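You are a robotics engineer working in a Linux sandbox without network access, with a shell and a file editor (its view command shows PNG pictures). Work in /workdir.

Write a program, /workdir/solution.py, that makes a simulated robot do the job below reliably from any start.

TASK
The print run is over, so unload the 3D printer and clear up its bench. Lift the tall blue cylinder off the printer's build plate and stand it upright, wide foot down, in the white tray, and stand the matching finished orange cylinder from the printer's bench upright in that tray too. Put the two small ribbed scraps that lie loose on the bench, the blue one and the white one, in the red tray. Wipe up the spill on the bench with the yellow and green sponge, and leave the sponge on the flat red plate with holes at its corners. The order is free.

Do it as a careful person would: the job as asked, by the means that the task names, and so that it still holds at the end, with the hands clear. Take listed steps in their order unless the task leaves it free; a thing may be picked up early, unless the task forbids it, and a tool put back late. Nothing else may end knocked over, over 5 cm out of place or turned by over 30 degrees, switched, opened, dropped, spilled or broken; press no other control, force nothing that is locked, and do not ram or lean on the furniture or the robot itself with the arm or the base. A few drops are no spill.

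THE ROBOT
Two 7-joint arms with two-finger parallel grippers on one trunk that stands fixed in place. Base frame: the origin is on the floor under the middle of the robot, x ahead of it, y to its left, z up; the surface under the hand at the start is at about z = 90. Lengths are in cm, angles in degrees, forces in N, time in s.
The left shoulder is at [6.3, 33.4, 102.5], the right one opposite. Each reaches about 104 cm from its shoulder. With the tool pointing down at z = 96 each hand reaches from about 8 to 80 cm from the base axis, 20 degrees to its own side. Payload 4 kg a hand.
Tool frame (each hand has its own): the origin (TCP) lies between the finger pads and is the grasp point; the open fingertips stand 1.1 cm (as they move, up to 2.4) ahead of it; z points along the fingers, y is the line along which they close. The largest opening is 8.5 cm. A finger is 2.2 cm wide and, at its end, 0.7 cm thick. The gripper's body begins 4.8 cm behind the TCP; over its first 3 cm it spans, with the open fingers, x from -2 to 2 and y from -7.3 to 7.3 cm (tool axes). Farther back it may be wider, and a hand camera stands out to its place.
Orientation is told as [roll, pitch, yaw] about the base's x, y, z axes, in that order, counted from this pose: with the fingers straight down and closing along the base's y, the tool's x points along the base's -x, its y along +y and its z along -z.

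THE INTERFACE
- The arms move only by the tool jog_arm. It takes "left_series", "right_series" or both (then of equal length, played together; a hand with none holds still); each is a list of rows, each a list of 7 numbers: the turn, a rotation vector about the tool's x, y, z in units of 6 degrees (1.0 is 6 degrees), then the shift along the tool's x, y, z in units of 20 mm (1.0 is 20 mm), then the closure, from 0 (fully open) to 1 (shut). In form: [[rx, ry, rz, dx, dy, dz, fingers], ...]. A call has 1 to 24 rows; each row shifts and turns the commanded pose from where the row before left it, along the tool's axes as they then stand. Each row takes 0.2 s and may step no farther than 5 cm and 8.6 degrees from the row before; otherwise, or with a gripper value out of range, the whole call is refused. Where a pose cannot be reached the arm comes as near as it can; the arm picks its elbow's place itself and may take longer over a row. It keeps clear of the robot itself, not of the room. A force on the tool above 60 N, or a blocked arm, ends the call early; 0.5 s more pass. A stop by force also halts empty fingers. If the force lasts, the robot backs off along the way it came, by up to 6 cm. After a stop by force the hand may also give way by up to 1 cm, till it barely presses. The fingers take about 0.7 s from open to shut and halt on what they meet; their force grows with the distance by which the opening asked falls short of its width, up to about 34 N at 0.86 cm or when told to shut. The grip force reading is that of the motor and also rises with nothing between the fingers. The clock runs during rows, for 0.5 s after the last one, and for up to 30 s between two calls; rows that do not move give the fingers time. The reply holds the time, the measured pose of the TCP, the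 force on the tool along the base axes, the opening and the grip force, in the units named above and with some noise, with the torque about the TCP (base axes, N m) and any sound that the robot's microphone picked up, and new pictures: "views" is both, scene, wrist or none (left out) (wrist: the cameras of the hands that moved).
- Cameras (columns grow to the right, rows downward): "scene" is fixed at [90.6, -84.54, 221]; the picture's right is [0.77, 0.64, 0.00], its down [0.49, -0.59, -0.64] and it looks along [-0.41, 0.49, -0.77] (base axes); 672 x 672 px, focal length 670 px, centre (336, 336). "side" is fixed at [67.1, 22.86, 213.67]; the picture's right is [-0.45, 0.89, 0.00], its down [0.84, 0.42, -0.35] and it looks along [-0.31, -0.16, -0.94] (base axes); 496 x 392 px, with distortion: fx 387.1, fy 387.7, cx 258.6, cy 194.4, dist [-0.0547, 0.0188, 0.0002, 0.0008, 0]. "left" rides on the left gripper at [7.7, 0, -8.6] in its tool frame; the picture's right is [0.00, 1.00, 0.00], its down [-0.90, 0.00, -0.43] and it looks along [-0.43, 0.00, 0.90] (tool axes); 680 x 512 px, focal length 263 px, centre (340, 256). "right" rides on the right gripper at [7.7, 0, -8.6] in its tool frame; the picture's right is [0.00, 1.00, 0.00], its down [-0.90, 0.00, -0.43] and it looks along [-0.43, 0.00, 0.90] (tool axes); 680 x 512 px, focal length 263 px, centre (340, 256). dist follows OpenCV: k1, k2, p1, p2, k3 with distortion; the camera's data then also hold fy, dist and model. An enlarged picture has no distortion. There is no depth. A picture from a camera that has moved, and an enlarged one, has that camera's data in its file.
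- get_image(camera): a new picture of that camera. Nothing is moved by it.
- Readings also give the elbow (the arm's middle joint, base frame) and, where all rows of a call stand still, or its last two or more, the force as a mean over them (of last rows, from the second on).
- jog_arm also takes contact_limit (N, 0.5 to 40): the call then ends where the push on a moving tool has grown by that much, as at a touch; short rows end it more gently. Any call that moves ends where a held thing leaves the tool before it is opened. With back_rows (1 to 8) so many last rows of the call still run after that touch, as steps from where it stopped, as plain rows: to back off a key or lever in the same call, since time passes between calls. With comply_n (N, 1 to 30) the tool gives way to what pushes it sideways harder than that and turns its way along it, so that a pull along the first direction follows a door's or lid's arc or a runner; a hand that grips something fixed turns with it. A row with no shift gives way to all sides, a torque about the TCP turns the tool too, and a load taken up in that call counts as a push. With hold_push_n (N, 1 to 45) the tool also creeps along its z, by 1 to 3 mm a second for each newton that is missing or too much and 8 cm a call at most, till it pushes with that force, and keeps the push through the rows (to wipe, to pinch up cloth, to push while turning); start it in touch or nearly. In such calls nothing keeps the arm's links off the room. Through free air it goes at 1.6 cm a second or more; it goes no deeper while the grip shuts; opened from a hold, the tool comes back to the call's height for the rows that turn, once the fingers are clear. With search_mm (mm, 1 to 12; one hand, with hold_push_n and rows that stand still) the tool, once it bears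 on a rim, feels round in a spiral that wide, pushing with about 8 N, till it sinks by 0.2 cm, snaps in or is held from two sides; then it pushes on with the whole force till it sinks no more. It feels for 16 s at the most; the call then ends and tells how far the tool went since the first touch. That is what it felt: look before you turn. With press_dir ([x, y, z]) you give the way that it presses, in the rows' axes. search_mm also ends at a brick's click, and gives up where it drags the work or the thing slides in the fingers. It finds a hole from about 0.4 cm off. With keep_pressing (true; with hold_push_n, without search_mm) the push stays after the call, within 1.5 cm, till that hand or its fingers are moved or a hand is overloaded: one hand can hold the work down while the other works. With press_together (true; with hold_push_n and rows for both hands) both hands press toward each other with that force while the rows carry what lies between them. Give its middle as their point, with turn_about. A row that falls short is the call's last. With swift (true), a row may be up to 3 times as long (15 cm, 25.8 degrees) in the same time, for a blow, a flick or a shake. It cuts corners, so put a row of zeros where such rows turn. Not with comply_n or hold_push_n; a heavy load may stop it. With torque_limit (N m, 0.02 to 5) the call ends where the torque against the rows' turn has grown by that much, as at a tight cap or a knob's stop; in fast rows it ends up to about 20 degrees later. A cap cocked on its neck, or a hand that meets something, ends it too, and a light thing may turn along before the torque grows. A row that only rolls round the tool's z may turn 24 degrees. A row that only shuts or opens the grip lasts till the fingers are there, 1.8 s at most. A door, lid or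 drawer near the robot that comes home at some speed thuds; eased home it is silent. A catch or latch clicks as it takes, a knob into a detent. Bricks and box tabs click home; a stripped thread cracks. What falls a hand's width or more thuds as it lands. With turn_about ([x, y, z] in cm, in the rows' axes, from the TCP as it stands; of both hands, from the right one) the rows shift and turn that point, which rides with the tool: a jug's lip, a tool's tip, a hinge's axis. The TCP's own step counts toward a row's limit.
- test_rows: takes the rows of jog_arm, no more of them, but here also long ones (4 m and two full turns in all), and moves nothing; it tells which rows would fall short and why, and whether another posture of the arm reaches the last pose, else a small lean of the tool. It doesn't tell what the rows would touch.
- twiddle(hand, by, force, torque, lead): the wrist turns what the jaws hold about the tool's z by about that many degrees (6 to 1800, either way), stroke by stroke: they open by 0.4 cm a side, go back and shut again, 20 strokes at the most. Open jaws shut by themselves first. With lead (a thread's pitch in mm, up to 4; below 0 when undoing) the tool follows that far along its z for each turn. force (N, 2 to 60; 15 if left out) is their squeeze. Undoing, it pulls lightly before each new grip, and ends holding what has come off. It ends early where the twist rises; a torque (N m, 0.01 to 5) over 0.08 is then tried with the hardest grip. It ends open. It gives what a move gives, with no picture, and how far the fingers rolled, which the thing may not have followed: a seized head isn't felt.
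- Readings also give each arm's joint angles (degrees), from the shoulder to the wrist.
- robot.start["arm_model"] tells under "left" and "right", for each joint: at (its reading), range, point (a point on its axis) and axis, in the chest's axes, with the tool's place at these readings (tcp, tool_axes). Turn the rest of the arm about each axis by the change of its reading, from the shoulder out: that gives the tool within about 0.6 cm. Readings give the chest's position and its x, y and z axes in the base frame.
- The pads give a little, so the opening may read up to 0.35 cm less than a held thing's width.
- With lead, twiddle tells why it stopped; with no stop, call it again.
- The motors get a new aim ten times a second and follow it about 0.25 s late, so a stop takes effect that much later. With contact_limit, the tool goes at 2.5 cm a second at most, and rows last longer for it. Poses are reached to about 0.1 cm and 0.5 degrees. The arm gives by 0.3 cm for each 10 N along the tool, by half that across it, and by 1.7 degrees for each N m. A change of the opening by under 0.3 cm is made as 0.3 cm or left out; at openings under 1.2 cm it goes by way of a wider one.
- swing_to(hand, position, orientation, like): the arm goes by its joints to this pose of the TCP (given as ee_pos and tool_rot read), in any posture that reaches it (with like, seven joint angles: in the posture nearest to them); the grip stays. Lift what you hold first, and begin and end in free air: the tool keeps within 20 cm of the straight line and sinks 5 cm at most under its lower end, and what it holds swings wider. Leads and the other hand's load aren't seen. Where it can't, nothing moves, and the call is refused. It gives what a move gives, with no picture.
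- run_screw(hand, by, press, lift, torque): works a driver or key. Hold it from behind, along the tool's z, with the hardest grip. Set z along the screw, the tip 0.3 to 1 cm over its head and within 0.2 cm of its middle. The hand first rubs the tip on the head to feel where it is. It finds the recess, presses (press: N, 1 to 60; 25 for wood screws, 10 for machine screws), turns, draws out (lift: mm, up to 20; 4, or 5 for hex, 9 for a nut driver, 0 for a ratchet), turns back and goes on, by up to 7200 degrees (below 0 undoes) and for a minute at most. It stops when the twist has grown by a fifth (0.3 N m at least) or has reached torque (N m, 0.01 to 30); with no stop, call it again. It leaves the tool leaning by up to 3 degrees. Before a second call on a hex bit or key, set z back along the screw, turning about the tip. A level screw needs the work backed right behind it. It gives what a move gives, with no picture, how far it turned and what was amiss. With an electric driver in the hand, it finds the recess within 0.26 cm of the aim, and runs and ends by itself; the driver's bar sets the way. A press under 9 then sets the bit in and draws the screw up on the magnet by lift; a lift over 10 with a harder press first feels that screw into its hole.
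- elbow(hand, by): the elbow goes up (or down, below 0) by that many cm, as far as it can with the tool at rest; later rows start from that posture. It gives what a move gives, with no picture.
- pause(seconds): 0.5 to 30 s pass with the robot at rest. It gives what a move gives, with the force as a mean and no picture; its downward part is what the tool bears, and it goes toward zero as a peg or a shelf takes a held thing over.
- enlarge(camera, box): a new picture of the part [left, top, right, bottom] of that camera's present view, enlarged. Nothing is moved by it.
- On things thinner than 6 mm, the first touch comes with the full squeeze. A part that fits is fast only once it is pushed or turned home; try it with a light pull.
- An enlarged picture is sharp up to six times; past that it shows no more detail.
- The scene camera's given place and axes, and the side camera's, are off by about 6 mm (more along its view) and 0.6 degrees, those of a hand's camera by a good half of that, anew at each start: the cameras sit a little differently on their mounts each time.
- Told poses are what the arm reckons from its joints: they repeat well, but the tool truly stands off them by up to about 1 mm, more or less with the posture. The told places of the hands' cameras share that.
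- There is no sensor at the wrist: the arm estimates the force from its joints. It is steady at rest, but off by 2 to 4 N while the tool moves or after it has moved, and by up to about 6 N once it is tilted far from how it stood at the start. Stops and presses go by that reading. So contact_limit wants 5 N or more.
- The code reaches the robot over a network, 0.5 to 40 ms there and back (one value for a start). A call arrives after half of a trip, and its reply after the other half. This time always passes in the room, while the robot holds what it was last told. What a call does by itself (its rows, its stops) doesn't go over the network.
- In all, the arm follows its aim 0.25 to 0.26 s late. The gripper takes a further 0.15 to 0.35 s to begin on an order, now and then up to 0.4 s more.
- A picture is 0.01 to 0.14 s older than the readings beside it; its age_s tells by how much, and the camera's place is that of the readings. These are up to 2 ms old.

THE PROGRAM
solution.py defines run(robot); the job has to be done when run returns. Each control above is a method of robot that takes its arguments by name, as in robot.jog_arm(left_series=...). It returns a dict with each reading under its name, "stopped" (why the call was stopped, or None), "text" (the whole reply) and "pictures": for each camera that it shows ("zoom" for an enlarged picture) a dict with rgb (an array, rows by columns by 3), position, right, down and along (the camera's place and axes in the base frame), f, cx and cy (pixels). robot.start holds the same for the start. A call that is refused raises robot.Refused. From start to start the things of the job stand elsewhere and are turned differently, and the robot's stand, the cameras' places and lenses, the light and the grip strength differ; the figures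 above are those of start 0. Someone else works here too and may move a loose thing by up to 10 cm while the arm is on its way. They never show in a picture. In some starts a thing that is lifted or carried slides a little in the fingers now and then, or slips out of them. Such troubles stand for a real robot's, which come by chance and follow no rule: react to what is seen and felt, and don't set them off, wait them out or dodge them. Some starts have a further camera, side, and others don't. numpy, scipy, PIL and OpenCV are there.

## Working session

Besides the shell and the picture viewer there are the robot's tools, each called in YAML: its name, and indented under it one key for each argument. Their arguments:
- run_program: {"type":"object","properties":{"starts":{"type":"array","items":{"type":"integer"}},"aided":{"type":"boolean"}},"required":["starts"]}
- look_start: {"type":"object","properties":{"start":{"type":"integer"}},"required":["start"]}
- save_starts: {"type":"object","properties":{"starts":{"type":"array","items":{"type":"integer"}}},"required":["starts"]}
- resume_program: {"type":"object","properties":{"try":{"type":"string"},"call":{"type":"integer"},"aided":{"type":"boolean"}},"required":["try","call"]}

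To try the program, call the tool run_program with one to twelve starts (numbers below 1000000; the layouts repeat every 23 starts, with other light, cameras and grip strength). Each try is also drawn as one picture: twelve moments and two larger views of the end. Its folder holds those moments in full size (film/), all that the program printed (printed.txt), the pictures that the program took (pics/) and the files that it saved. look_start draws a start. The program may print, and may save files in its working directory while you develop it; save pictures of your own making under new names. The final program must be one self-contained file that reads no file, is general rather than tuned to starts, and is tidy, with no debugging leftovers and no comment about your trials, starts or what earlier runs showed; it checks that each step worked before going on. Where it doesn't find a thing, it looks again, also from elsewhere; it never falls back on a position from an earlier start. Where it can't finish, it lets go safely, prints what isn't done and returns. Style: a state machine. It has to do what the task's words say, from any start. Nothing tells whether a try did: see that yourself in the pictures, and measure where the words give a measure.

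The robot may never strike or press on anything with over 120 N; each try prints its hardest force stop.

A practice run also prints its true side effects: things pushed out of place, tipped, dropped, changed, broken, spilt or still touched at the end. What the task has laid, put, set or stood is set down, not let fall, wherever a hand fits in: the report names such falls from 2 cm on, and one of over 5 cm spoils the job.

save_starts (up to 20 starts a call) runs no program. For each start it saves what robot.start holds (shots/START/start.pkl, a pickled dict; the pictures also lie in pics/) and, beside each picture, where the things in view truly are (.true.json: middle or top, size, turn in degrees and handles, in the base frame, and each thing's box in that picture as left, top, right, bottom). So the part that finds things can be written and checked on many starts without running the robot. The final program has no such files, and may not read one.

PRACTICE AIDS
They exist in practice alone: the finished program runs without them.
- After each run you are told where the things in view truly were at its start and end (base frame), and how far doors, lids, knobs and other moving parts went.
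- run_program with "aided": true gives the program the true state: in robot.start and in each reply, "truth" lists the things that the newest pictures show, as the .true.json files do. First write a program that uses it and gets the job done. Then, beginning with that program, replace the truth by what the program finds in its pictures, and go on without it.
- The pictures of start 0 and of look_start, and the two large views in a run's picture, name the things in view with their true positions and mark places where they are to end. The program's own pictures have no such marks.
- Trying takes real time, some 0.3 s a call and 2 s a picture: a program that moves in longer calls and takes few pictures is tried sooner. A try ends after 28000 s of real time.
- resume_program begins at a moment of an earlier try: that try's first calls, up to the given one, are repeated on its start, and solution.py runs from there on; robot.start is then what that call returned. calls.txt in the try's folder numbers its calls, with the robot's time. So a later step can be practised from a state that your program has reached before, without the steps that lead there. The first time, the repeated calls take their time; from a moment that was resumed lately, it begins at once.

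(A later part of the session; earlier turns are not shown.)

```bash
cd /workdir && wc -l src/*.py dev/debug.py && cat src/1_shapes.py src/2_vision.py
```

```text
  290 src/1_shapes.py
  146 src/2_vision.py
  418 src/3_finders.py
  240 src/4_arm.py
  151 src/5_plans.py
  499 src/6_job.py
   59 dev/debug.py
 1803 total
"""Unload the 3D printer and clear up its bench.

The job is a state machine (class Job). It finds everything with the hand cameras, looks
again just before each grasp and each set-down, and checks the outcome of every step.
Lengths are in cm and angles in degrees, in the base frame unless said otherwise.
"""
import heapq
import itertools
from collections import Counter
from dataclasses import dataclass
from enum import Enum, auto
from functools import lru_cache

import cv2
import numpy as np
from scipy import ndimage
from scipy.optimize import minimize
from scipy.spatial.transform import Rotation

BENCH = 90.0
UP = np.array([0.0, 0.0, 1.0])
FINGERS_DOWN = np.diag([-1.0, 1.0, -1.0])
SIDE = {"left": 1, "right": -1}
FULLY_OPEN = 8.5

BLUE_CYLINDER, ORANGE_CYLINDER = "blue cylinder", "orange cylinder"
BLUE_SCRAP, WHITE_SCRAP = "blue scrap", "white scrap"
WHITE_TRAY, RED_TRAY, PLATE = "white tray", "red tray", "red plate"
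SPONGE, SPILL, PRINTER = "sponge", "spill", "printer"
CYLINDERS = (BLUE_CYLINDER, ORANGE_CYLINDER)
SCRAPS = (BLUE_SCRAP, WHITE_SCRAP)
TRAYS = (WHITE_TRAY, RED_TRAY)

SIZE = {WHITE_TRAY: (24.8, 16.8, 3.0), RED_TRAY: (15.7, 13.7, 3.5), PLATE: (12.0, 8.5, 1.8),
        SPONGE: (9.0, 6.0, 3.2), BLUE_SCRAP: (2.7, 2.0, 0.9), WHITE_SCRAP: (2.9, 2.1, 0.9)}
TRAY_RIM, TRAY_WALL, TRAY_FLOOR = 0.75, 1.2, 0.38
CYLINDER_HEIGHT, FOOT_RADIUS, STEM_RADIUS = 13.6, 3.05, 1.5
CYLINDER_PROFILE = ((0.0, FOOT_RADIUS), (1.2, FOOT_RADIUS), (5.1, STEM_RADIUS),
                    (CYLINDER_HEIGHT, STEM_RADIUS))

# The printer, measured from the middle of its build plate: (x from, x to, y from, y to, bottom, top).
BUILD_PLATE = 99.3
PRINTER_FRONT = -20.7
PRINT_BUTTON = np.array([-21.4, -24.8, 105.2])
PRINTER_PARTS = {
    "sill": (-20.7, 20, -15.0, 21.2, 90, 94.4),
    "rail": (-28.1, 20, -5.6, 5.6, 90, 97.7),
    "bed": (-6.0, 10, -9.0, 9.0, 90, BUILD_PLATE - 0.5),
    "left post": (-20.7, 20, 18.0, 21.2, 90, 132),
    "right post": (-20.7, 20, -18.0, -13.5, 90, 132),
    "left drive": (-14.0, 20, 12.0, 21.2, 90, 132),
    "right drive": (-14.0, 20, -18.0, -8.5, 90, 132),
    "gantry": (-20.7, 20, -18.0, 21.2, 117, 132),
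    "control box": (-21.3, 20, -34.0, -14.6, 90, 113),
    "buttons": (-22.5, -20, -33.0, -22.5, 93.5, 107),
    "socket": (-23.3, -20, -32.5, -28.3, 93.5, 96),
    "things to its left": (-18.0, 20, 21.2, 90.0, 90, 114),
    "things to its right": (-18.0, 20, -110.0, -34.0, 90, 110),
}


class Setback(Exception):
    """A step did not work out as planned."""


# ---------------------------------------------------------------------------- geometry

def unit(vector):
    return np.asarray(vector, float) / max(np.linalg.norm(vector), 1e-9)


def heading(yaw):
    return np.array([np.cos(np.radians(yaw)), np.sin(np.radians(yaw)), 0.0])


def bearing(vector):
    return float(np.degrees(np.arctan2(vector[1], vector[0])))


def spin(yaw):
    return np.column_stack([heading(yaw), heading(yaw + 90), UP])


def tip_over(lean):
    """The rotation that swings a plumb line toward `lean` (x, y) by the length of `lean`."""
    return Rotation.from_rotvec([lean[1], -lean[0], 0.0], degrees=True).as_matrix()


def attitude(yaw, lean=(0.0, 0.0)):
    """Tool axes: fingers down, turned by `yaw`, then swung toward `lean`."""
    return tip_over(lean) @ spin(yaw) @ FINGERS_DOWN


def turn_between(axes, other):
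    """The rotation vector, in degrees and in the first axes, that leads to the other ones."""
    return Rotation.from_matrix(axes.T @ other).as_rotvec(degrees=True)


def lattice(*axes):
    return np.array(list(itertools.product(*axes)), float)


def ring(radius, z, count=16):
    return np.array([radius * heading(yaw) + z * UP for yaw in np.arange(count) * 360 / count])


def optimise(score, start, steps):
    """The parameters near `start` with the highest score."""
    simplex = np.vstack([start, start + np.diag(steps)])
    options = {"initial_simplex": simplex, "xatol": 0.02, "fatol": np.inf, "maxfev": 300}
    return minimize(lambda q: -score(q), start, method="Nelder-Mead", options=options).x


@dataclass(eq=False)
class Pose:
    origin: np.ndarray
    axes: np.ndarray

    def outward(self, points):
        return np.asarray(points) @ self.axes.T + self.origin

    def inward(self, points):
        return (np.asarray(points) - self.origin) @ self.axes

    def shifted(self, shift):
        return Pose(self.origin + shift, self.axes)

    def __matmul__(self, other):
        return Pose(self.outward(other.origin), self.axes @ other.axes)

    def inverse(self):
        return Pose(self.inward(np.zeros(3)), self.axes.T)


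@dataclass(eq=False)
class Block:
    """An upright obstacle: a rectangle, grown by `radius`, between two heights."""
    centre: np.ndarray
    yaw: float
    half: tuple
    bottom: float
    top: float
    radius: float = 0.0

    def __post_init__(self):
        self.axes = spin(self.yaw)[:2, :2]
        reach = np.abs(self.axes) @ self.half + self.radius
        self.bounds = (*(self.centre[:2] - reach), self.bottom, *(self.centre[:2] + reach), self.top)

    def distance(self, points):
        local = np.abs((points[..., :2] - self.centre[:2]) @ self.axes) - self.half
        flat = np.linalg.norm(np.maximum(local, 0), axis=-1) + np.minimum(local.max(-1), 0) - self.radius
        height = np.maximum(points[..., 2] - self.top, self.bottom - points[..., 2])
        apart = np.hypot(np.maximum(flat, 0), np.maximum(height, 0))
        return apart + np.minimum(np.maximum(flat, height), 0)


def clearance(points, blocks, enough=4.0):
    """The least distance of a set of points (or of each of several sets) from the blocks."""
    least = np.full(points.shape[:-2], float(enough))
    cloud = points.reshape(-1, 3)
    low, high = cloud.min(0) - enough, cloud.max(0) + enough
    for block in blocks:
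        if all(block.bounds[i] < high[i] and block.bounds[i + 3] > low[i] for i in range(3)):
            least = np.minimum(least, block.distance(points).min(-1))
    return least


@dataclass(eq=False)
class Thing:
    """Something that was seen. Its pose is that of the middle of its underside."""
    name: str
    pose: Pose
    outline: np.ndarray = None

    @property
    def yaw(self):
        return bearing(self.pose.axes[:, 0])

    @property
    def upright(self):
        return self.pose.axes[2, 2] > np.cos(np.radians(10))

    @property
    def middle(self):
        height = CYLINDER_HEIGHT if self.name in CYLINDERS else SIZE.get(self.name, (0, 0, 0))[2]
        return self.pose.outward(UP * height / 2)

    def parts(self):
        """The corner points of the convex parts that make up the thing."""
        return [self.pose.outward(part) for part in PARTS[self.name]]

    def skin(self):
        """Points all over the thing's surface."""
        if self.name in CYLINDERS:
            heights = np.linspace(0, CYLINDER_HEIGHT, 9)
            radii = np.interp(heights, *zip(*CYLINDER_PROFILE))
            return self.pose.outward(np.vstack([ring(r, z, 12) for r, z in zip(radii, heights)]))
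        steps = np.linspace(-0.5, 0.5, 5)
        return self.pose.outward(lattice(steps, steps, (0, 1)) * SIZE[self.name])

    def depth_in(self, point):
        """How far `point` lies inside the thing's rectangle, seen from above."""
        return float(np.min(np.array(SIZE[self.name][:2]) / 2 - np.abs(self.pose.inward(point)[:2])))

    def blocks(self):
        origin, yaw = self.pose.origin, self.yaw
        if self.name == SPILL:
            return []
        if self.name == PRINTER:
            return [Block(origin + [(x0 + x1) / 2, (y0 + y1) / 2, 0], 0, ((x1 - x0) / 2, (y1 - y0) / 2), z0, z1)
                    for x0, x1, y0, y1, z0, z1 in PRINTER_PARTS.values()]
        if self.name in CYLINDERS and self.upright:
            return [Block(origin, 0, (0, 0), origin[2], origin[2] + height, radius)
                    for height, radius in ((3.5, FOOT_RADIUS), (5.5, 2.3), (CYLINDER_HEIGHT, STEM_RADIUS))]
        if self.name in CYLINDERS:
            beads = [(self.pose.outward(UP * height), radius)
                     for height, radius in ((1.5, 3.4), (4.5, 2.2), (7, 1.8), (9.5, 1.8), (12, 1.9))]
            return [Block(bead, 0, (0, 0), BENCH, bead[2] + radius, radius) for bead, radius in beads]
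        length, width, height = SIZE[self.name]
        top = origin[2] + height
        if self.name not in TRAYS:
            return [Block(origin, yaw, (length / 2, width / 2), origin[2], top)]
        x, y, wall = (length - TRAY_WALL) / 2, (width - TRAY_WALL) / 2, TRAY_WALL / 2
        return [Block(self.pose.outward(at), yaw, half, BENCH, top) for sign in (1, -1)
                for at, half in (((sign * x, 0, 0), (wall, width / 2)), ((0, sign * y, 0), (length / 2, wall)))]


def rounded_box(size, corner=0.1, taper=0.0):
    """The corner points of a box that is narrower by `taper` all round at its bottom."""
    arc = np.array([corner * heading(yaw) for yaw in range(15, 360, 30)])
    return np.vstack([arc + np.sign(arc) * (np.array(size) / 2 - corner - inset) + z * UP
                      for inset, z in ((taper, 0), (0, size[2]))])


PARTS = {name: [rounded_box(size, *{RED_TRAY: (1.6, 1.0), SPONGE: (0.6,)}.get(name, ()))]
         for name, size in SIZE.items()}
PARTS.update({name: [np.vstack([ring(r, z) for z, r in CYLINDER_PROFILE[:3]]),
                     np.vstack([ring(r, z) for z, r in CYLINDER_PROFILE[2:]])] for name in CYLINDERS})


def flat_thing(name, x, y, yaw=0.0, z=BENCH):
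    return Thing(name, Pose(np.array([x, y, z], float), spin(yaw)))


def moved(old, new):
    """How far any part of a thing is from where it was, as far as its shape lets one tell."""
    if old.name in SCRAPS:
        return float(np.linalg.norm(new.middle - old.middle))
    if old.name in CYLINDERS:
        ends = [np.zeros(3), CYLINDER_HEIGHT * UP]
        return float(np.linalg.norm(new.pose.outward(ends) - old.pose.outward(ends), axis=1).max())
    turn = np.radians((new.yaw - old.yaw + 90) % 180 - 90)
    return float(np.linalg.norm((new.middle - old.middle)[:2]) + abs(turn) * SIZE[old.name][1] / 2)


def fingertip(width):
    """How far the fingertips stand ahead of the TCP at this opening."""
    return float(np.sqrt(5.715 ** 2 - (width / 2 - 0.5) ** 2) - 3.28)


def finger_parts(width):
    """The corner points of the convex parts of both fingers and the palm, in the tool frame."""
    tip, gap = fingertip(width), width / 2
    pad = lattice((-1.1, 1.1), (gap, gap + 0.7), (tip, tip - 3.75))
    back = lattice((-0.8, 0.8), (gap + 0.7, gap + 1.4), (tip - 0.6, tip - 3.75))
    joint = lattice((-1.6, 1.6), (gap + 0.3, gap + 2.6), (tip - 4.3,))
    knuckle = lattice((-2.0, 2.0), (1.0, 6.3 + gap / 4.25), (-7.0, -9.0))
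    finger = [np.vstack([pad, back]), np.vstack([back[1::2], joint]), np.vstack([joint, knuckle])]
    palm = np.vstack([lattice((-1.2, 1.2), (-3.2, 3.2), (-4.8,)), lattice((-3.2, 3.2), (-3.8, 3.8), (-7.5,))])
    return finger + [part * (1, -1, 1) for part in finger] + [palm]


@lru_cache(maxsize=None)
def hand_cloud(width):
    """Points all over the hand, its camera and the wrist, in the tool frame."""
    tip, gap = fingertip(width), width / 2
    knuckle = 6.3 + gap / 4.25
    depths, inner, outer, half = zip((-9, 0, knuckle, 2), (-7, 0, knuckle, 2), (tip - 4.3, gap, gap + 2.6, 1.7),
                                     (tip - 3.2, gap, gap + 1.6, 1.1), (tip - 0.6, gap, gap + 1.4, 1),
                                     (tip, gap, gap + 0.7, 1))
    finger = np.vstack([lattice(np.array([-1, 0, 1]) * np.interp(z, depths, half),
                                (np.interp(z, depths, inner), np.interp(z, depths, outer)), [z])
                        for z in (tip, *np.linspace(tip - 0.6, -9, 12))])
    body = [ring(3.9, z, 12) for z in np.arange(-7.5, -24, -2.5)] + [ring(5.0, z, 12) for z in (-26, -30, -35)]
    camera = [(x, y, z) for x, z in ((9.9, -10.6), (8.8, -8.4), (6.6, -9.4), (7.7, -11.7)) for y in (-1.3, 1.3)]
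    fittings = [lattice([-5], (-1.5, 1.5), (-8.3, -12)), lattice((3, 5.5, 8), (-4.6, -2, 0, 2, 4.6), (-14.3, -16.5))]
    return np.vstack([finger, finger * (1, -1, 1), *body, camera, *fittings])


# ---------------------------------------------------------------------------- pictures

# Colours once the bench is made grey: (hue from, hue to, least saturation, least brightness).
COLOURS = {
    "red": [(-18, 9, 0.33, 0.2)],
    "orange": [(8, 29, 0.66, 0.25)],
    "blue": [(182, 228, 0.3, 0.1)],
    "sponge": [(95, 170, 0.25, 0.18), (41, 95, 0.48, 0.25)],
    "green": [(80, 122, 0.33, 0.25)],
    "amber": [(22, 42, 0.22, 0.5)],
}
COLOUR_OF = {RED_TRAY: "red", PLATE: "red", SPONGE: "sponge", BLUE_SCRAP: "blue",
             BLUE_CYLINDER: "blue", ORANGE_CYLINDER: "orange"}
MAP_X, MAP_Y = np.arange(5, 85, 0.5), np.arange(-125, 85, 0.5)


def blur(image, sigma):
    return cv2.GaussianBlur(image.astype(np.float32), (0, 0), sigma)


def disc(radius):
    return cv2.getStructuringElement(cv2.MORPH_ELLIPSE, (2 * int(round(radius)) + 1,) * 2)


def grow(mask, radius):
    return cv2.dilate(mask.astype(np.uint8), disc(radius)) > 0


def blobs(mask, least=8):
    """The outlines of the connected patches of a mask."""
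    contours = cv2.findContours(mask.astype(np.uint8), cv2.RETR_EXTERNAL, cv2.CHAIN_APPROX_NONE)[0]
    return [contour[:, 0] for contour in contours if cv2.contourArea(contour) >= least]


def area(outline):
    return cv2.contourArea(outline[:, :2].astype(np.float32))


def map_points(z):
    x, y = np.meshgrid(MAP_X, MAP_Y, indexing="ij")
    return np.dstack([x, y, np.full_like(x, z)])


class View:
    """A hand camera's picture, with its colours told relative to those of the bench."""

    def __init__(self, picture, tool, width, mount=None):
        self.tool, self.width, self.f = tool, width, picture["f"]
        self.centre = np.array([picture["cx"], picture["cy"]]) - 0.5
        self.told = Pose(np.array(picture["position"], float),
                         np.column_stack([picture[key] for key in ("right", "down", "along")]))
        rgb = blur(picture["rgb"], 0.6)
        self.shape = rgb.shape[:2]
        balanced = rgb / self.bench_colour(rgb)
        self.rgb, self.grey = balanced, balanced.mean(2)
        self.hue, self.saturation, self.value = cv2.split(cv2.cvtColor(balanced, cv2.COLOR_RGB2HSV))
        self.hue[self.hue > 300] -= 360
        self.correct(mount or Pose(np.zeros(3), np.eye(3)))

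    @staticmethod
    def bench_colour(rgb):
        pixels = rgb[:300:3, ::3].reshape(-1, 3)
        pale = pixels[pixels.min(1) > 0.58 * pixels.max(1)]
        if len(pale) < 200:
            pale = pixels
        brightness = pale.sum(1)
        return np.median(pale[brightness > 0.7 * np.percentile(brightness, 85)], axis=0).astype(np.float32)

    def correct(self, mount):
        """Allow for how the camera sits on its mount, and work out what the hand hides."""
        self.camera = self.told @ mount
        self.clear = ~grow(self.silhouette([self.tool.outward(part) for part in finger_parts(self.width)]), 5)

    def hide(self, thing):
        self.clear = self.clear & ~grow(self.silhouette(thing.parts()), 14)

    def project(self, points, camera=None):
        local = (camera or self.camera).inward(points)
        return self.centre + self.f * local[..., :2] / np.maximum(local[..., 2:], 0.3)

    def rays(self, pixels):
        flat = (np.asarray(pixels, float) - self.centre) / self.f
        return np.concatenate([flat, np.ones_like(flat[..., :1])], -1) @ self.camera.axes.T

    def onto(self, pixels, z):
        """Where the pixels' lines of sight meet the level z."""
        rays = self.rays(pixels)
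        return self.camera.origin + rays * (z - self.camera.origin[2]) / np.minimum(rays[..., 2:], -1e-3)

    def scale(self, point):
        """Pixels per cm at a point."""
        return self.f / np.maximum(self.camera.inward(point)[..., 2], 1.0)

    def sample(self, image, points):
        pixels = self.project(points).astype(np.float32)
        grid = pixels if pixels.ndim == 3 else pixels[None]
        values = cv2.remap(image.astype(np.float32), grid, None, cv2.INTER_LINEAR)
        return values.reshape(pixels.shape[:-1])

    def sees(self, points):
        return self.sample(self.clear, points) > 0.99

    def colour(self, name):
        mask = np.zeros(self.shape, bool)
        for low, high, saturation, value in COLOURS[name]:
            mask |= (self.hue > low) & (self.hue < high) & (self.saturation > saturation) & (self.value > value)
        return mask & self.clear

    def hulls(self, parts):
        return [cv2.convexHull(np.clip(self.project(part), -4000, 4000).astype(np.float32))[:, 0] for part in parts]

    def silhouette(self, parts):
        canvas = np.zeros(self.shape, np.uint8)
        for hull in self.hulls(parts):
            cv2.fillConvexPoly(canvas, np.round(hull * 16).astype(np.int32), 1, shift=4)
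        return canvas > 0


def mount_error(views):
    """How a hand camera is off its told place, from where it shows the open fingers."""
    view = views[0]
    brightest = np.minimum(np.max([other.grey for other in views], axis=0), 0.8)
    gap, tip = FULLY_OPEN / 2, fingertip(FULLY_OPEN)
    edges = [((0.92, gap + 0.15, tip), (0.92, gap + 0.55, tip), (0, 0, 1), 6),
             ((0.7, gap, tip), (-0.7, gap, tip), (0, -1, 0), 6),
             ((-0.92, gap, tip - 0.4), (-0.92, gap, tip - 3.0), (0, -1, 0), 8)]
    points = np.vstack([np.linspace(a, b, count) for a, b, _, count in edges])
    normals = np.vstack([np.tile(normal, (count, 1)) for _, _, normal, count in edges])
    points, normals = np.vstack([points, points * (1, -1, 1)]), np.vstack([normals, normals * (1, -1, 1)])
    sides = np.array([points + normals, points - normals])
    in_camera = np.mean([other.told.inward(other.tool.outward(sides)) for other in views], axis=0)
    middle, across = in_camera.mean(0), in_camera[0] - in_camera.mean(0)

    def contrast(shift_and_roll, reach):
        camera = Pose(shift_and_roll[:3], spin(shift_and_roll[3]))
        outer, inner = (ndimage.map_coordinates(brightest, view.project(at, camera).T[::-1], order=1)
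                        for at in (middle + reach * across, middle - reach * across))
        return np.mean(outer - inner) - 0.004 * shift_and_roll[3] ** 2

    steps = np.arange(-1.0, 1.01, 0.25)
    error = max(lattice(steps, steps, steps, [0]), key=lambda q: contrast(q, 0.3))
    for reach in (0.25, 0.15, 0.08):
        error = optimise(lambda q: contrast(q, reach), error, (0.1, 0.1, 0.1, 0.3))
    return Pose(error[:3], spin(error[3]))
```

```bash
cd /workdir && cat src/3_finders.py
```

```text
# ---------------------------------------------------------------------------- finding things

def fallen_cylinder(name, x, y, yaw, z=BENCH, slope=None):
    """A cylinder on its side, with its foot at (x, y) and its stem toward `yaw`."""
    if slope is None:
        slope = -np.degrees(np.arctan2(FOOT_RADIUS - STEM_RADIUS, CYLINDER_HEIGHT - CYLINDER_PROFILE[1][0]))
    axes = spin(yaw) @ Rotation.from_euler("y", 90 - slope, degrees=True).as_matrix()
    return Thing(name, Pose(np.array([x, y, z + FOOT_RADIUS]), axes))


class Patches:
    """The patches of one colour in some views, against which silhouettes are matched."""

    def __init__(self, views, colour, hidden_by=()):
        self.layers = []
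        for view in views:
            known = view.clear.copy()
            for thing in hidden_by:
                known &= ~grow(view.silhouette(thing.parts()), 3)
            mask = grow(view.colour(colour), 1 if colour == "blue" else 0) & known
            self.layers.append((view, mask, known, (2 * blur(mask, 1.0) - 1) * known))

    def hearts(self, z, least, most):
        """The places at level z where the colour fills a circle with a radius in that range."""
        for view, mask, _, _ in self.layers:
            for outline in blobs(mask, 40):
                patch = cv2.fillPoly(np.zeros(view.shape, np.uint8), [outline], 1)
                inside = cv2.distanceTransform(np.pad(patch, 1), cv2.DIST_L2, 3)[1:-1, 1:-1]
                pixels = np.argwhere(inside > 0.5 * inside.max())
                points = view.onto(pixels[:, ::-1], z)
                radii = inside[tuple(pixels.T)] / view.scale(points)
                if least < radii.max() < most:
                    yield points[radii > 0.9 * radii.max()].mean(0)

    def showing(self, thing):
        """The layers in which the thing is in sight."""
        silhouettes = [layer[0].silhouette(thing.parts()) for layer in self.layers]
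        return [layer for layer, silhouette in zip(self.layers, silhouettes)
                if (silhouette & layer[1]).sum() > 0.25 * max(silhouette.sum(), 60)]

    @staticmethod
    def overlap(thing, layers):
        parts = thing.parts()
        return sum(weights[view.silhouette(parts)].sum() for view, _, _, weights in layers)

    def fit(self, make, start, steps):
        layers = self.showing(make(*start))
        if not layers:
            return make(*start)
        for scale in (1.0, 0.4):
            start = optimise(lambda q: self.overlap(make(*q), layers), np.array(start), np.array(steps) * scale)
        return make(*start)

    def quality(self, thing, least_seen=0.55):
        """From 0 to 1: how well the colour fills the thing's silhouette and stops at its edge."""
        marks = []
        for view, mask, known, _ in self.showing(thing):
            parts = thing.parts()
            silhouette = view.silhouette(parts)
            whole = area(cv2.convexHull(np.vstack(view.hulls(parts)))[:, 0]) if len(parts) == 1 else \
                sum(area(hull) for hull in view.hulls(parts)) * 0.85
            seen = (silhouette & known).sum()
            if seen > least_seen * whole:
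                near = grow(silhouette, min(1.5 * view.scale(thing.middle), 20))
                marks.append((mask & silhouette).sum() / (seen + (mask & near & ~silhouette).sum()))
        return float(np.mean(sorted(marks)[-2:])) if marks else 0.0


def distinct(points, apart):
    kept = []
    for point in points:
        if all(np.linalg.norm(point - other) > apart for other in kept):
            kept.append(point)
    return kept


def best_match(patches, candidates, good_enough):
    marked = [(patches.quality(thing), thing) for thing in candidates]
    mark, thing = max(marked, key=lambda pair: pair[0], default=(0, None))
    LOG.append(mark)
    return thing if mark > good_enough else None

LOG=[]

def find_box(name, views, bench):
    """The red tray, the plate or the sponge."""
    hiding = {PLATE: (RED_TRAY, SPONGE)}.get(name, ())
    patches = Patches(views, COLOUR_OF[name], bench.known(*hiding))
    _, width, height = SIZE[name]
    candidates = []
    for heart in distinct(patches.hearts(BENCH + height, 0.1 * width if name == PLATE else 0.33 * width, 0.8 * width), 3):
        if not bench.in_work_area(heart):
            continue
        floor = bench.floor_at(heart, name)

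        def make(x, y, turn):
            return flat_thing(name, x, y, 10 * turn, floor)
        layers = patches.showing(make(*heart[:2], 0)) or patches.layers
        turn = max(np.arange(0, 18, 1.5), key=lambda turn: patches.overlap(make(*heart[:2], turn), layers))
        for quarter in (0, 9) if name == RED_TRAY else (0,):
            candidates.append(patches.fit(make, (*heart[:2], turn + quarter), (1.5, 1.5, 1.0)))
    return best_match(patches, candidates, 0.72)


def find_cylinder(name, views, bench):
    patches = Patches(views, COLOUR_OF[name])
    standing, fallen = [], []
    for level in (BENCH, BUILD_PLATE):
        for heart in distinct(patches.hearts(level + 2, 1.4, 4.5), 3):
            floor = bench.floor_at(heart, name)
            if abs(floor - level) > 3 or (level == BENCH and not bench.in_work_area(heart)):
                continue
            standing.append(patches.fit(lambda x, y: flat_thing(name, x, y, 0, floor), heart[:2], (1.2, 1.2)))
            fallen.append((heart, floor))
    if any(patches.quality(thing, least_seen=0.2) > 0.72 for thing in standing):
        return best_match(patches, standing, 0.72)
    candidates = []
    for heart, floor in fallen:
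        def make(x, y, turn):
            return fallen_cylinder(name, x, y, 10 * turn, floor)
        starts = [(*(heart - 2 * heading(10 * turn))[:2], turn) for turn in range(0, 36, 2)]
        start = max(starts, key=lambda q: patches.overlap(make(*q), patches.layers))
        candidates.append(patches.fit(make, start, (1.2, 1.2, 1.0)))
    return best_match(patches, candidates, 0.65)


def rim_points(inset):
    """Points along the four sides of the white tray, so far inside its outer edge."""
    length, width, height = SIZE[WHITE_TRAY]
    along = np.linspace(-1, 1, 14)
    x, y = length / 2 - inset, width / 2 - inset
    return np.array([lattice(along * (length / 2 - 2), [side * y], [height]) for side in (1, -1)]
                    + [lattice([side * x], along * (width / 2 - 2), [height]) for side in (1, -1)])


def find_white_tray(views, bench):
    """The white tray shows by its rim, a pale line with darker walls and shadow on both sides."""
    height = SIZE[WHITE_TRAY][2]
    grid = map_points(BENCH + height)
    pale = [np.minimum(view.grey, 1.5) * (view.saturation < 0.25) for view in views]
    ridges, seen = np.zeros(grid.shape[:2], np.float32), np.zeros(grid.shape[:2], np.float32)
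    for view, image in zip(views, pale):
        flat, clear = view.sample(image, grid), view.sees(grid)
        ridge = cv2.morphologyEx(flat, cv2.MORPH_TOPHAT, disc(2)) * (flat > 0.6)
        ridges += np.minimum(ridge, 0.15) * clear
        seen += clear
    ridges = blur(ridges / np.maximum(seen, 1), 0.8) * bench.in_work_area(grid)
    peaks = []
    for yaw in range(0, 180, 4):
        kernel = np.zeros((61, 61), np.float32)
        corners = lattice((-1, 1), (-1, 1), [0])[[0, 1, 3, 2]] * (np.array(SIZE[WHITE_TRAY]) - TRAY_RIM) / 2
        cv2.polylines(kernel, [np.round((corners @ spin(yaw).T)[:, 1::-1] * 32 + 480).astype(np.int32)], True, 1.0, shift=4)
        response = cv2.filter2D(ridges, -1, kernel / kernel.sum(), borderType=cv2.BORDER_CONSTANT)
        row, column = np.unravel_index(response.argmax(), response.shape)
        peaks.append((response.max(), MAP_X[row], MAP_Y[column], yaw / 10))
    bands = np.array([rim_points(inset) for inset in (-0.3, TRAY_RIM / 2, TRAY_RIM + 0.3)])

    def ridge_along_rim(q, steps):
        points = flat_thing(WHITE_TRAY, q[0], q[1], 10 * q[2]).pose.outward(bands).reshape(3, -1, 3)
        total = count = 0
        for view, image, clear in steps:
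            outer, rim, inner = view.sample(image, points)
            weight = (view.sample(clear, points).min(0) > 0.99) * view.scale(points[1])
            total, count = total + weight * np.clip(2 * rim - outer - inner, -0.3, 0.6), count + weight
        return total.reshape(4, -1), count.reshape(4, -1)

    layers = [(view, image.astype(np.float32), view.clear.astype(np.float32)) for view, image in zip(views, pale)]
    q = optimise(lambda q: ridge_along_rim(q, layers)[0].sum(), np.array(max(peaks)[1:]), (0.3, 0.3, 0.15))
    total, count = ridge_along_rim(q, layers)
    in_sight, on_rim = count > 0, total > 0.06 * count
    LOG.append((round(max(peaks)[0],3),in_sight.mean().round(2), (on_rim.sum() / max(in_sight.sum(),1)).round(2), on_rim.sum(1)))
    if in_sight.mean() < 0.5 or on_rim.sum() < 0.7 * in_sight.sum() or np.sort(on_rim.sum(1))[1] < 4:
        return None
    return flat_thing(WHITE_TRAY, q[0], q[1], 10 * q[2])


def grown_outline(outline, by):
    spokes = outline - outline.mean(0)
    return outline + by * spokes / np.maximum(np.linalg.norm(spokes, axis=1, keepdims=True), 1e-6)


def local_ground(image, size):
    """The median of an image, with values from 0 to 1, over a window around each pixel."""
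    coarse = np.clip(image * 255, 0, 255).astype(np.uint8)
    return cv2.medianBlur(coarse, int(np.clip(size, 15, 151)) | 1).astype(np.float32) / 255


def tray_floor(view, tray, inset):
    """The pixels that show the tray's floor, short of a strip along the walls."""
    length, width, height = SIZE[tray.name]
    corners = lattice((-1, 1), (-1, 1), [0]) * (length / 2 - inset, width / 2 - inset, 0)
    mouth = lattice((-1, 1), (-1, 1), [1]) * (length / 2 - TRAY_RIM, width / 2 - TRAY_RIM, height)
    return view.silhouette([tray.pose.outward(corners + 0.8 * UP)]) & view.silhouette([tray.pose.outward(mouth)])


def white_patches(view, bench):
    """White plastic is a little bluer than the bench; in the white tray its ribs give it away."""
    scale = float(view.scale(view.onto(view.centre - (0, 80), BENCH)))
    pale = (view.saturation < 0.27) & (view.value > 0.3) & view.clear
    blueness = 0.5 + (view.rgb[..., 2] - view.rgb[..., 0]) / (view.grey + 0.05)
    ground = local_ground(np.where(pale & (np.abs(blueness - 0.5) < 0.15), blueness, 0.5), 9 * scale)
    mask = (blur(blueness, max(0.8, 0.08 * scale)) > ground + 0.03) & ~grow(view.saturation > 0.4, 0.35 * scale)
    for tray in bench.known(WHITE_TRAY):
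        rough = np.abs(view.grey / 2 - local_ground(view.grey / 2, 5 * scale)) > 0.06
        mask = np.where(view.silhouette(tray.parts()), rough & tray_floor(view, tray, 2.2), mask)
    for tray in bench.known(RED_TRAY):
        mask |= tray_floor(view, tray, TRAY_WALL) & ~grow(view.colour("blue"), 0.3 * scale)
    mask = cv2.morphologyEx((mask & pale).astype(np.uint8), cv2.MORPH_CLOSE, disc(0.2 * scale))
    return cv2.morphologyEx(mask, cv2.MORPH_OPEN, disc(0.2 * scale)) > 0


def find_scrap(name, views, bench):
    """The scrap, with its outline from the view that shows it best."""
    marked = []
    for view in views:
        mask = white_patches(view, bench) if name == WHITE_SCRAP else view.colour("blue")
        accounted = grow(view.silhouette([part for thing in bench.known(*PARTS) if thing.name != name
                                          for part in thing.parts()]), 4)
        for pixels in blobs(mask, 15):
            floor = bench.floor_at(view.onto(pixels.mean(0), BENCH + 0.5), name)
            outline = view.onto(cv2.convexHull(pixels)[:, 0], floor + 0.5)
            (x, y), sides, yaw = cv2.minAreaRect(outline[:, :2].astype(np.float32))
            scrap = flat_thing(name, x, y, yaw + 90 * (sides[1] > sides[0]), floor)
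            if not (bench.in_work_area(scrap.middle) and 1.0 < area(outline) < 9 and max(sides) < 4.6):
                continue
            patch = cv2.fillPoly(np.zeros(view.shape, np.uint8), [pixels], 1) > 0
            scale = view.scale(scrap.middle)
            around = grow(patch, min(1.3 * scale, 30)) & ~grow(patch, min(0.4 * scale, 10))
            if not view.sees(grown_outline(outline, 0.3)).all():
                continue
            plain = (((view.saturation < 0.2) & (view.value > 0.5) & ~mask) | accounted)[around & view.clear].mean()
            red, green, _ = view.rgb[patch].mean(0)
            white = (view.saturation[patch] < 0.27).mean() > 0.8 and (red < green + 0.01 or floor > BENCH)
            ribbed = view.grey[patch].std() > 0.04 * view.grey[patch].mean()
            whole = area(outline) > 2.2 and min(sides) > 1.3 and patch.sum() > 0.75 * area(cv2.convexHull(pixels)[:, 0])
            if name == WHITE_SCRAP and not (white and ribbed and whole and plain > 0.9):
                continue
            scrap.outline = outline
            marked.append((np.log(scale) + plain - 1.5 * abs(np.log(area(outline) / 4.8)), scrap))
    LOG.append([(round(m,1),t.middle[:2].round(),round(area(t.outline),1)) for m,t in marked])
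    return max(marked, key=lambda pair: pair[0], default=(0, None))[1]


def find_spill(views, bench):
    """A smooth amber patch that lies flat on the bench."""
    marked = []
    for view in views:
        for pixels in blobs(view.colour("amber"), 60):
            outline = view.onto(cv2.convexHull(pixels)[:, 0], BENCH)
            core = cv2.erode(cv2.fillPoly(np.zeros(view.shape, np.uint8), [pixels], 1), disc(3)) > 0
            if not (bench.in_work_area(outline).all() and 10 < area(outline) < 200 and core.any()):
                continue
            hue, saturation, value = (np.median(channel[core]) for channel in (view.hue, view.saturation, view.value))
            grain = np.median(np.abs(blur(view.grey, 1) - blur(view.grey, 3))[core]) / value
            if 26 < hue < 38 and 0.36 < saturation < 0.68 and value > 0.62 and grain < 0.014:
                spill = flat_thing(SPILL, *outline.mean(0)[:2])
                spill.outline = outline
                marked.append((area(outline) * view.scale(spill.middle) ** 0.25, spill))
    return max(marked, key=lambda pair: pair[0], default=(0, None))[1]


def find_printer(views):
    """The printer shows by its green button, with an orange one beside it and a red one beyond and below."""
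    marked = []
    for view in views:
        for pixels in blobs(view.colour("green"), 20):
            button = view.onto(cv2.convexHull(pixels)[:, 0], PRINT_BUTTON[2]).mean(0)
            for _ in range(3):
                rays = view.rays(cv2.convexHull(pixels)[:, 0])
                face = view.camera.origin + rays * (button[0] - view.camera.origin[0]) / np.maximum(rays[:, :1], 1e-3)
                button = view.onto(view.project((face.min(0) + face.max(0)) / 2), PRINT_BUTTON[2])
            _, width, height = np.ptp(face, axis=0)
            if not (1.9 < width < 3.6 and 1.2 < height < 3.2 and view.sees(face).all()):
                continue
            spots = lattice([0], (-0.8, 0, 0.8), (-0.55, 0.55))
            warm = (view.hue > -15) & (view.hue < 32) & (view.saturation > 0.4) & (view.value > 0.2)
            heat, stop = (view.sample(warm, button + spots + at).mean() for at in ((0, -3.2, 0), (0, -6.4, -2.8)))
            LOG.append(np.round([width,height,heat,stop],2))
            if heat > 0.5 and stop > 0.5:
                marked.append((view.scale(button), flat_thing(PRINTER, *(button - PRINT_BUTTON)[:2], 0, 0)))
    return max(marked, key=lambda pair: pair[0], default=(0, None))[1]


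def find_in_hand(view, thing):
    """Where a held thing is now: it can only slide between the pads and swivel about their axis."""
    in_tool = view.tool.inverse() @ thing.pose

    def make(x, z, turn):
        slip = Pose(np.array([x, 0, z]), Rotation.from_euler("y", 10 * turn, degrees=True).as_matrix())
        return Thing(thing.name, view.tool @ slip @ in_tool)
    patches = Patches([view], COLOUR_OF[thing.name])
    fitted = patches.fit(make, (0, 0, 0), (0.5, 0.5, 0.4))
    LOG.append((patches.quality(thing, 0.1),patches.quality(fitted, 0.1)))
    return fitted if patches.quality(fitted, least_seen=0.1) > 0.55 else None


def find_litter(view, tray):
    """Blocks around whatever already lies in the red tray."""
    size = 6 * view.scale(tray.middle)
    rough = np.max([np.abs(blur(channel, 1) / 2 - local_ground(channel / 2, size)) for channel in cv2.split(view.rgb)], 0)
    mask = (rough > 0.035) & tray_floor(view, tray, 1.9) & view.clear
    mask = cv2.morphologyEx(mask.astype(np.uint8), cv2.MORPH_CLOSE, disc(0.04 * size))
    outlines = [view.onto(pixels, BENCH + 1) for pixels in blobs(cv2.morphologyEx(mask, cv2.MORPH_OPEN, disc(0.04 * size)))]
    return [block_around(outline, BENCH + 1.5) for outline in outlines if 0.8 < area(outline) < 25]


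def block_around(points, top):
    (x, y), sides, yaw = cv2.minAreaRect(points[:, :2].astype(np.float32))
    return Block(np.array([x, y]), yaw, np.array(sides) / 2, BENCH, top, 0.2)


def spill_remains(view, spill):
    """The points of the spill's place that are still stained, and the share of the place that was seen."""
    outline = grown_outline(spill.outline, 2.0)
    points = points_within(outline, 0.4)
    warmth = blur((view.rgb[..., 0] - view.rgb[..., 2]) / (view.grey + 0.05), 1.5)
    around = grown_outline(spill.outline, 3.0)
    usual = np.median(view.sample(warmth, np.vstack([around, points])))
    amber = (view.hue > 18) & (view.hue < 45) & (view.saturation < 0.7) & (view.value > 0.5)
    stained = cv2.morphologyEx((amber & (warmth > min(usual, 0.05) + 0.07)).astype(np.uint8), cv2.MORPH_OPEN, disc(2))
    seen = view.sees(points)
    LOG.append(np.percentile(view.sample(warmth, points)[seen]-usual,[50,90,99,100]) if seen.any() else None)
    return points[seen & (view.sample(stained, points) > 0.5)], view.sees(points_within(spill.outline, 0.4)).mean()


def points_within(outline, step):
    polygon = cv2.convexHull(outline[:, :2].astype(np.float32))
    low, high = outline.min(0), outline.max(0)
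    grid = lattice(np.arange(low[0], high[0] + step, step), np.arange(low[1], high[1] + step, step), [BENCH])
    return grid[[cv2.pointPolygonTest(polygon, (x, y), False) >= 0 for x, y, _ in grid]]


class Bench:
    """What is known about the bench and the things on it."""

    def __init__(self):
        self.things = {}
        self.bare = np.zeros((len(MAP_X), len(MAP_Y)), bool)
        self.strange = np.zeros_like(self.bare)
        self.clutter, self.litter = [], []

    def known(self, *names):
        return [self.things[name] for name in names if name in self.things]

    def in_work_area(self, points):
        front = self.things[PRINTER].pose.origin[0] + PRINTER_FRONT if PRINTER in self.things else 55
        return (points[..., 0] > MAP_X[0]) & (points[..., 0] < front + 2)

    def floor_at(self, point, name):
        """The height at which the named thing would rest at that place."""
        for printer in self.known(PRINTER):
            if name in CYLINDERS and np.abs(point - printer.pose.origin)[:2].max() < 10:
                return BUILD_PLATE
        for under in self.known(*TRAYS, PLATE) if name not in (*TRAYS, PLATE) else ():
            if under.depth_in(point) > 0:
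                return BENCH + (SIZE[PLATE][2] if under.name == PLATE else TRAY_FLOOR)
        return BENCH

    def find(self, name, views):
        if name == PRINTER:
            return find_printer(views)
        if name == WHITE_TRAY:
            return find_white_tray(views, self)
        if name == SPILL:
            return find_spill(views, self)
        return (find_cylinder if name in CYLINDERS else find_scrap if name in SCRAPS else find_box)(name, views, self)

    def locate(self, name, views):
        """Look for a thing in the views and note where it is."""
        thing = self.find(name, views)
        if thing is not None:
            self.things[name] = thing
        return thing

    def note_moves(self, view, but):
        """Take in bulky things that this view shows to be somewhere else than they were."""
        for old in self.known(RED_TRAY, SPONGE, PLATE, WHITE_TRAY, *CYLINDERS):
            if old.name not in but and view.sees(old.middle[None])[0] and view.scale(old.middle) > 5:
                new = self.find(old.name, [view])
                if new is not None and 1.5 < np.linalg.norm(new.middle - old.middle) < 16:
                    self.things[old.name] = new

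    def note_ground(self, view):
        """Map where the bench is bare, and put blocks around things that are no part of the job."""
        grid = map_points(BENCH)
        parts = [part for thing in self.known(*PARTS) for part in thing.parts()]
        accounted = grow(view.silhouette(parts + [spill.outline for spill in self.known(SPILL)]), 7)
        plain = (view.saturation < 0.2) & (view.value > 0.5)
        steep = np.linalg.norm(grid - view.camera.origin, axis=-1) < 1.8 * (view.camera.origin[2] - BENCH)
        seen = view.sees(grid) & steep & (view.sample(accounted, grid) < 0.5)
        self.bare |= seen & (view.sample(plain, grid) > 0.5)
        self.strange |= seen & (view.sample(plain, grid) <= 0.5)
        left = self.strange & ~self.bare & self.in_work_area(grid + (4, 0, 0))
        for printer in self.known(PRINTER):
            left &= clearance(grid[..., None, :], printer.blocks()) > 2.5
        left = cv2.morphologyEx(left.astype(np.uint8), cv2.MORPH_OPEN, disc(1))
        outlines = [grid[pixels[:, 1], pixels[:, 0]] for pixels in blobs(left, 6)]
        on_bench = grow(self.bare, 2)
        self.clutter = [block_around(outline, BENCH + 6.5) for outline, pixels in zip(outlines, blobs(left, 6))
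                        if area(outline) < 150 and on_bench[pixels[:, 1], pixels[:, 0]].mean() > 0.3]

    def blocks(self, but=None):
        """Everything that is in the way, apart from the named thing."""
        blocks = [block for thing in self.things.values() if thing.name != but for block in thing.blocks()]
        own = [thing.pose.origin for thing in self.known(but)]
        return blocks + [block for block in self.clutter + self.litter
                         if all(block.distance(point + 0.5 * UP) > 0 for point in own)]

    def bare_spots(self, radius):
        """Places on the bench with nothing on them within that radius."""
        free = cv2.erode(cv2.morphologyEx(self.bare.astype(np.uint8), cv2.MORPH_CLOSE, disc(1)), disc(2 * radius))
        spots = map_points(BENCH)[::6, ::6][free[::6, ::6] > 0]
        spots = spots[self.in_work_area(spots + (radius + 2, 0, 0))]
        covers = [block_around(thing.parts()[0], BENCH + 1) for thing in self.known(*TRAYS)]
        covers += [block_around(spill.outline, BENCH + 1) for spill in self.known(SPILL)]
        return spots[clearance(spots[:, None], self.blocks() + covers, radius + 1) > radius]
```

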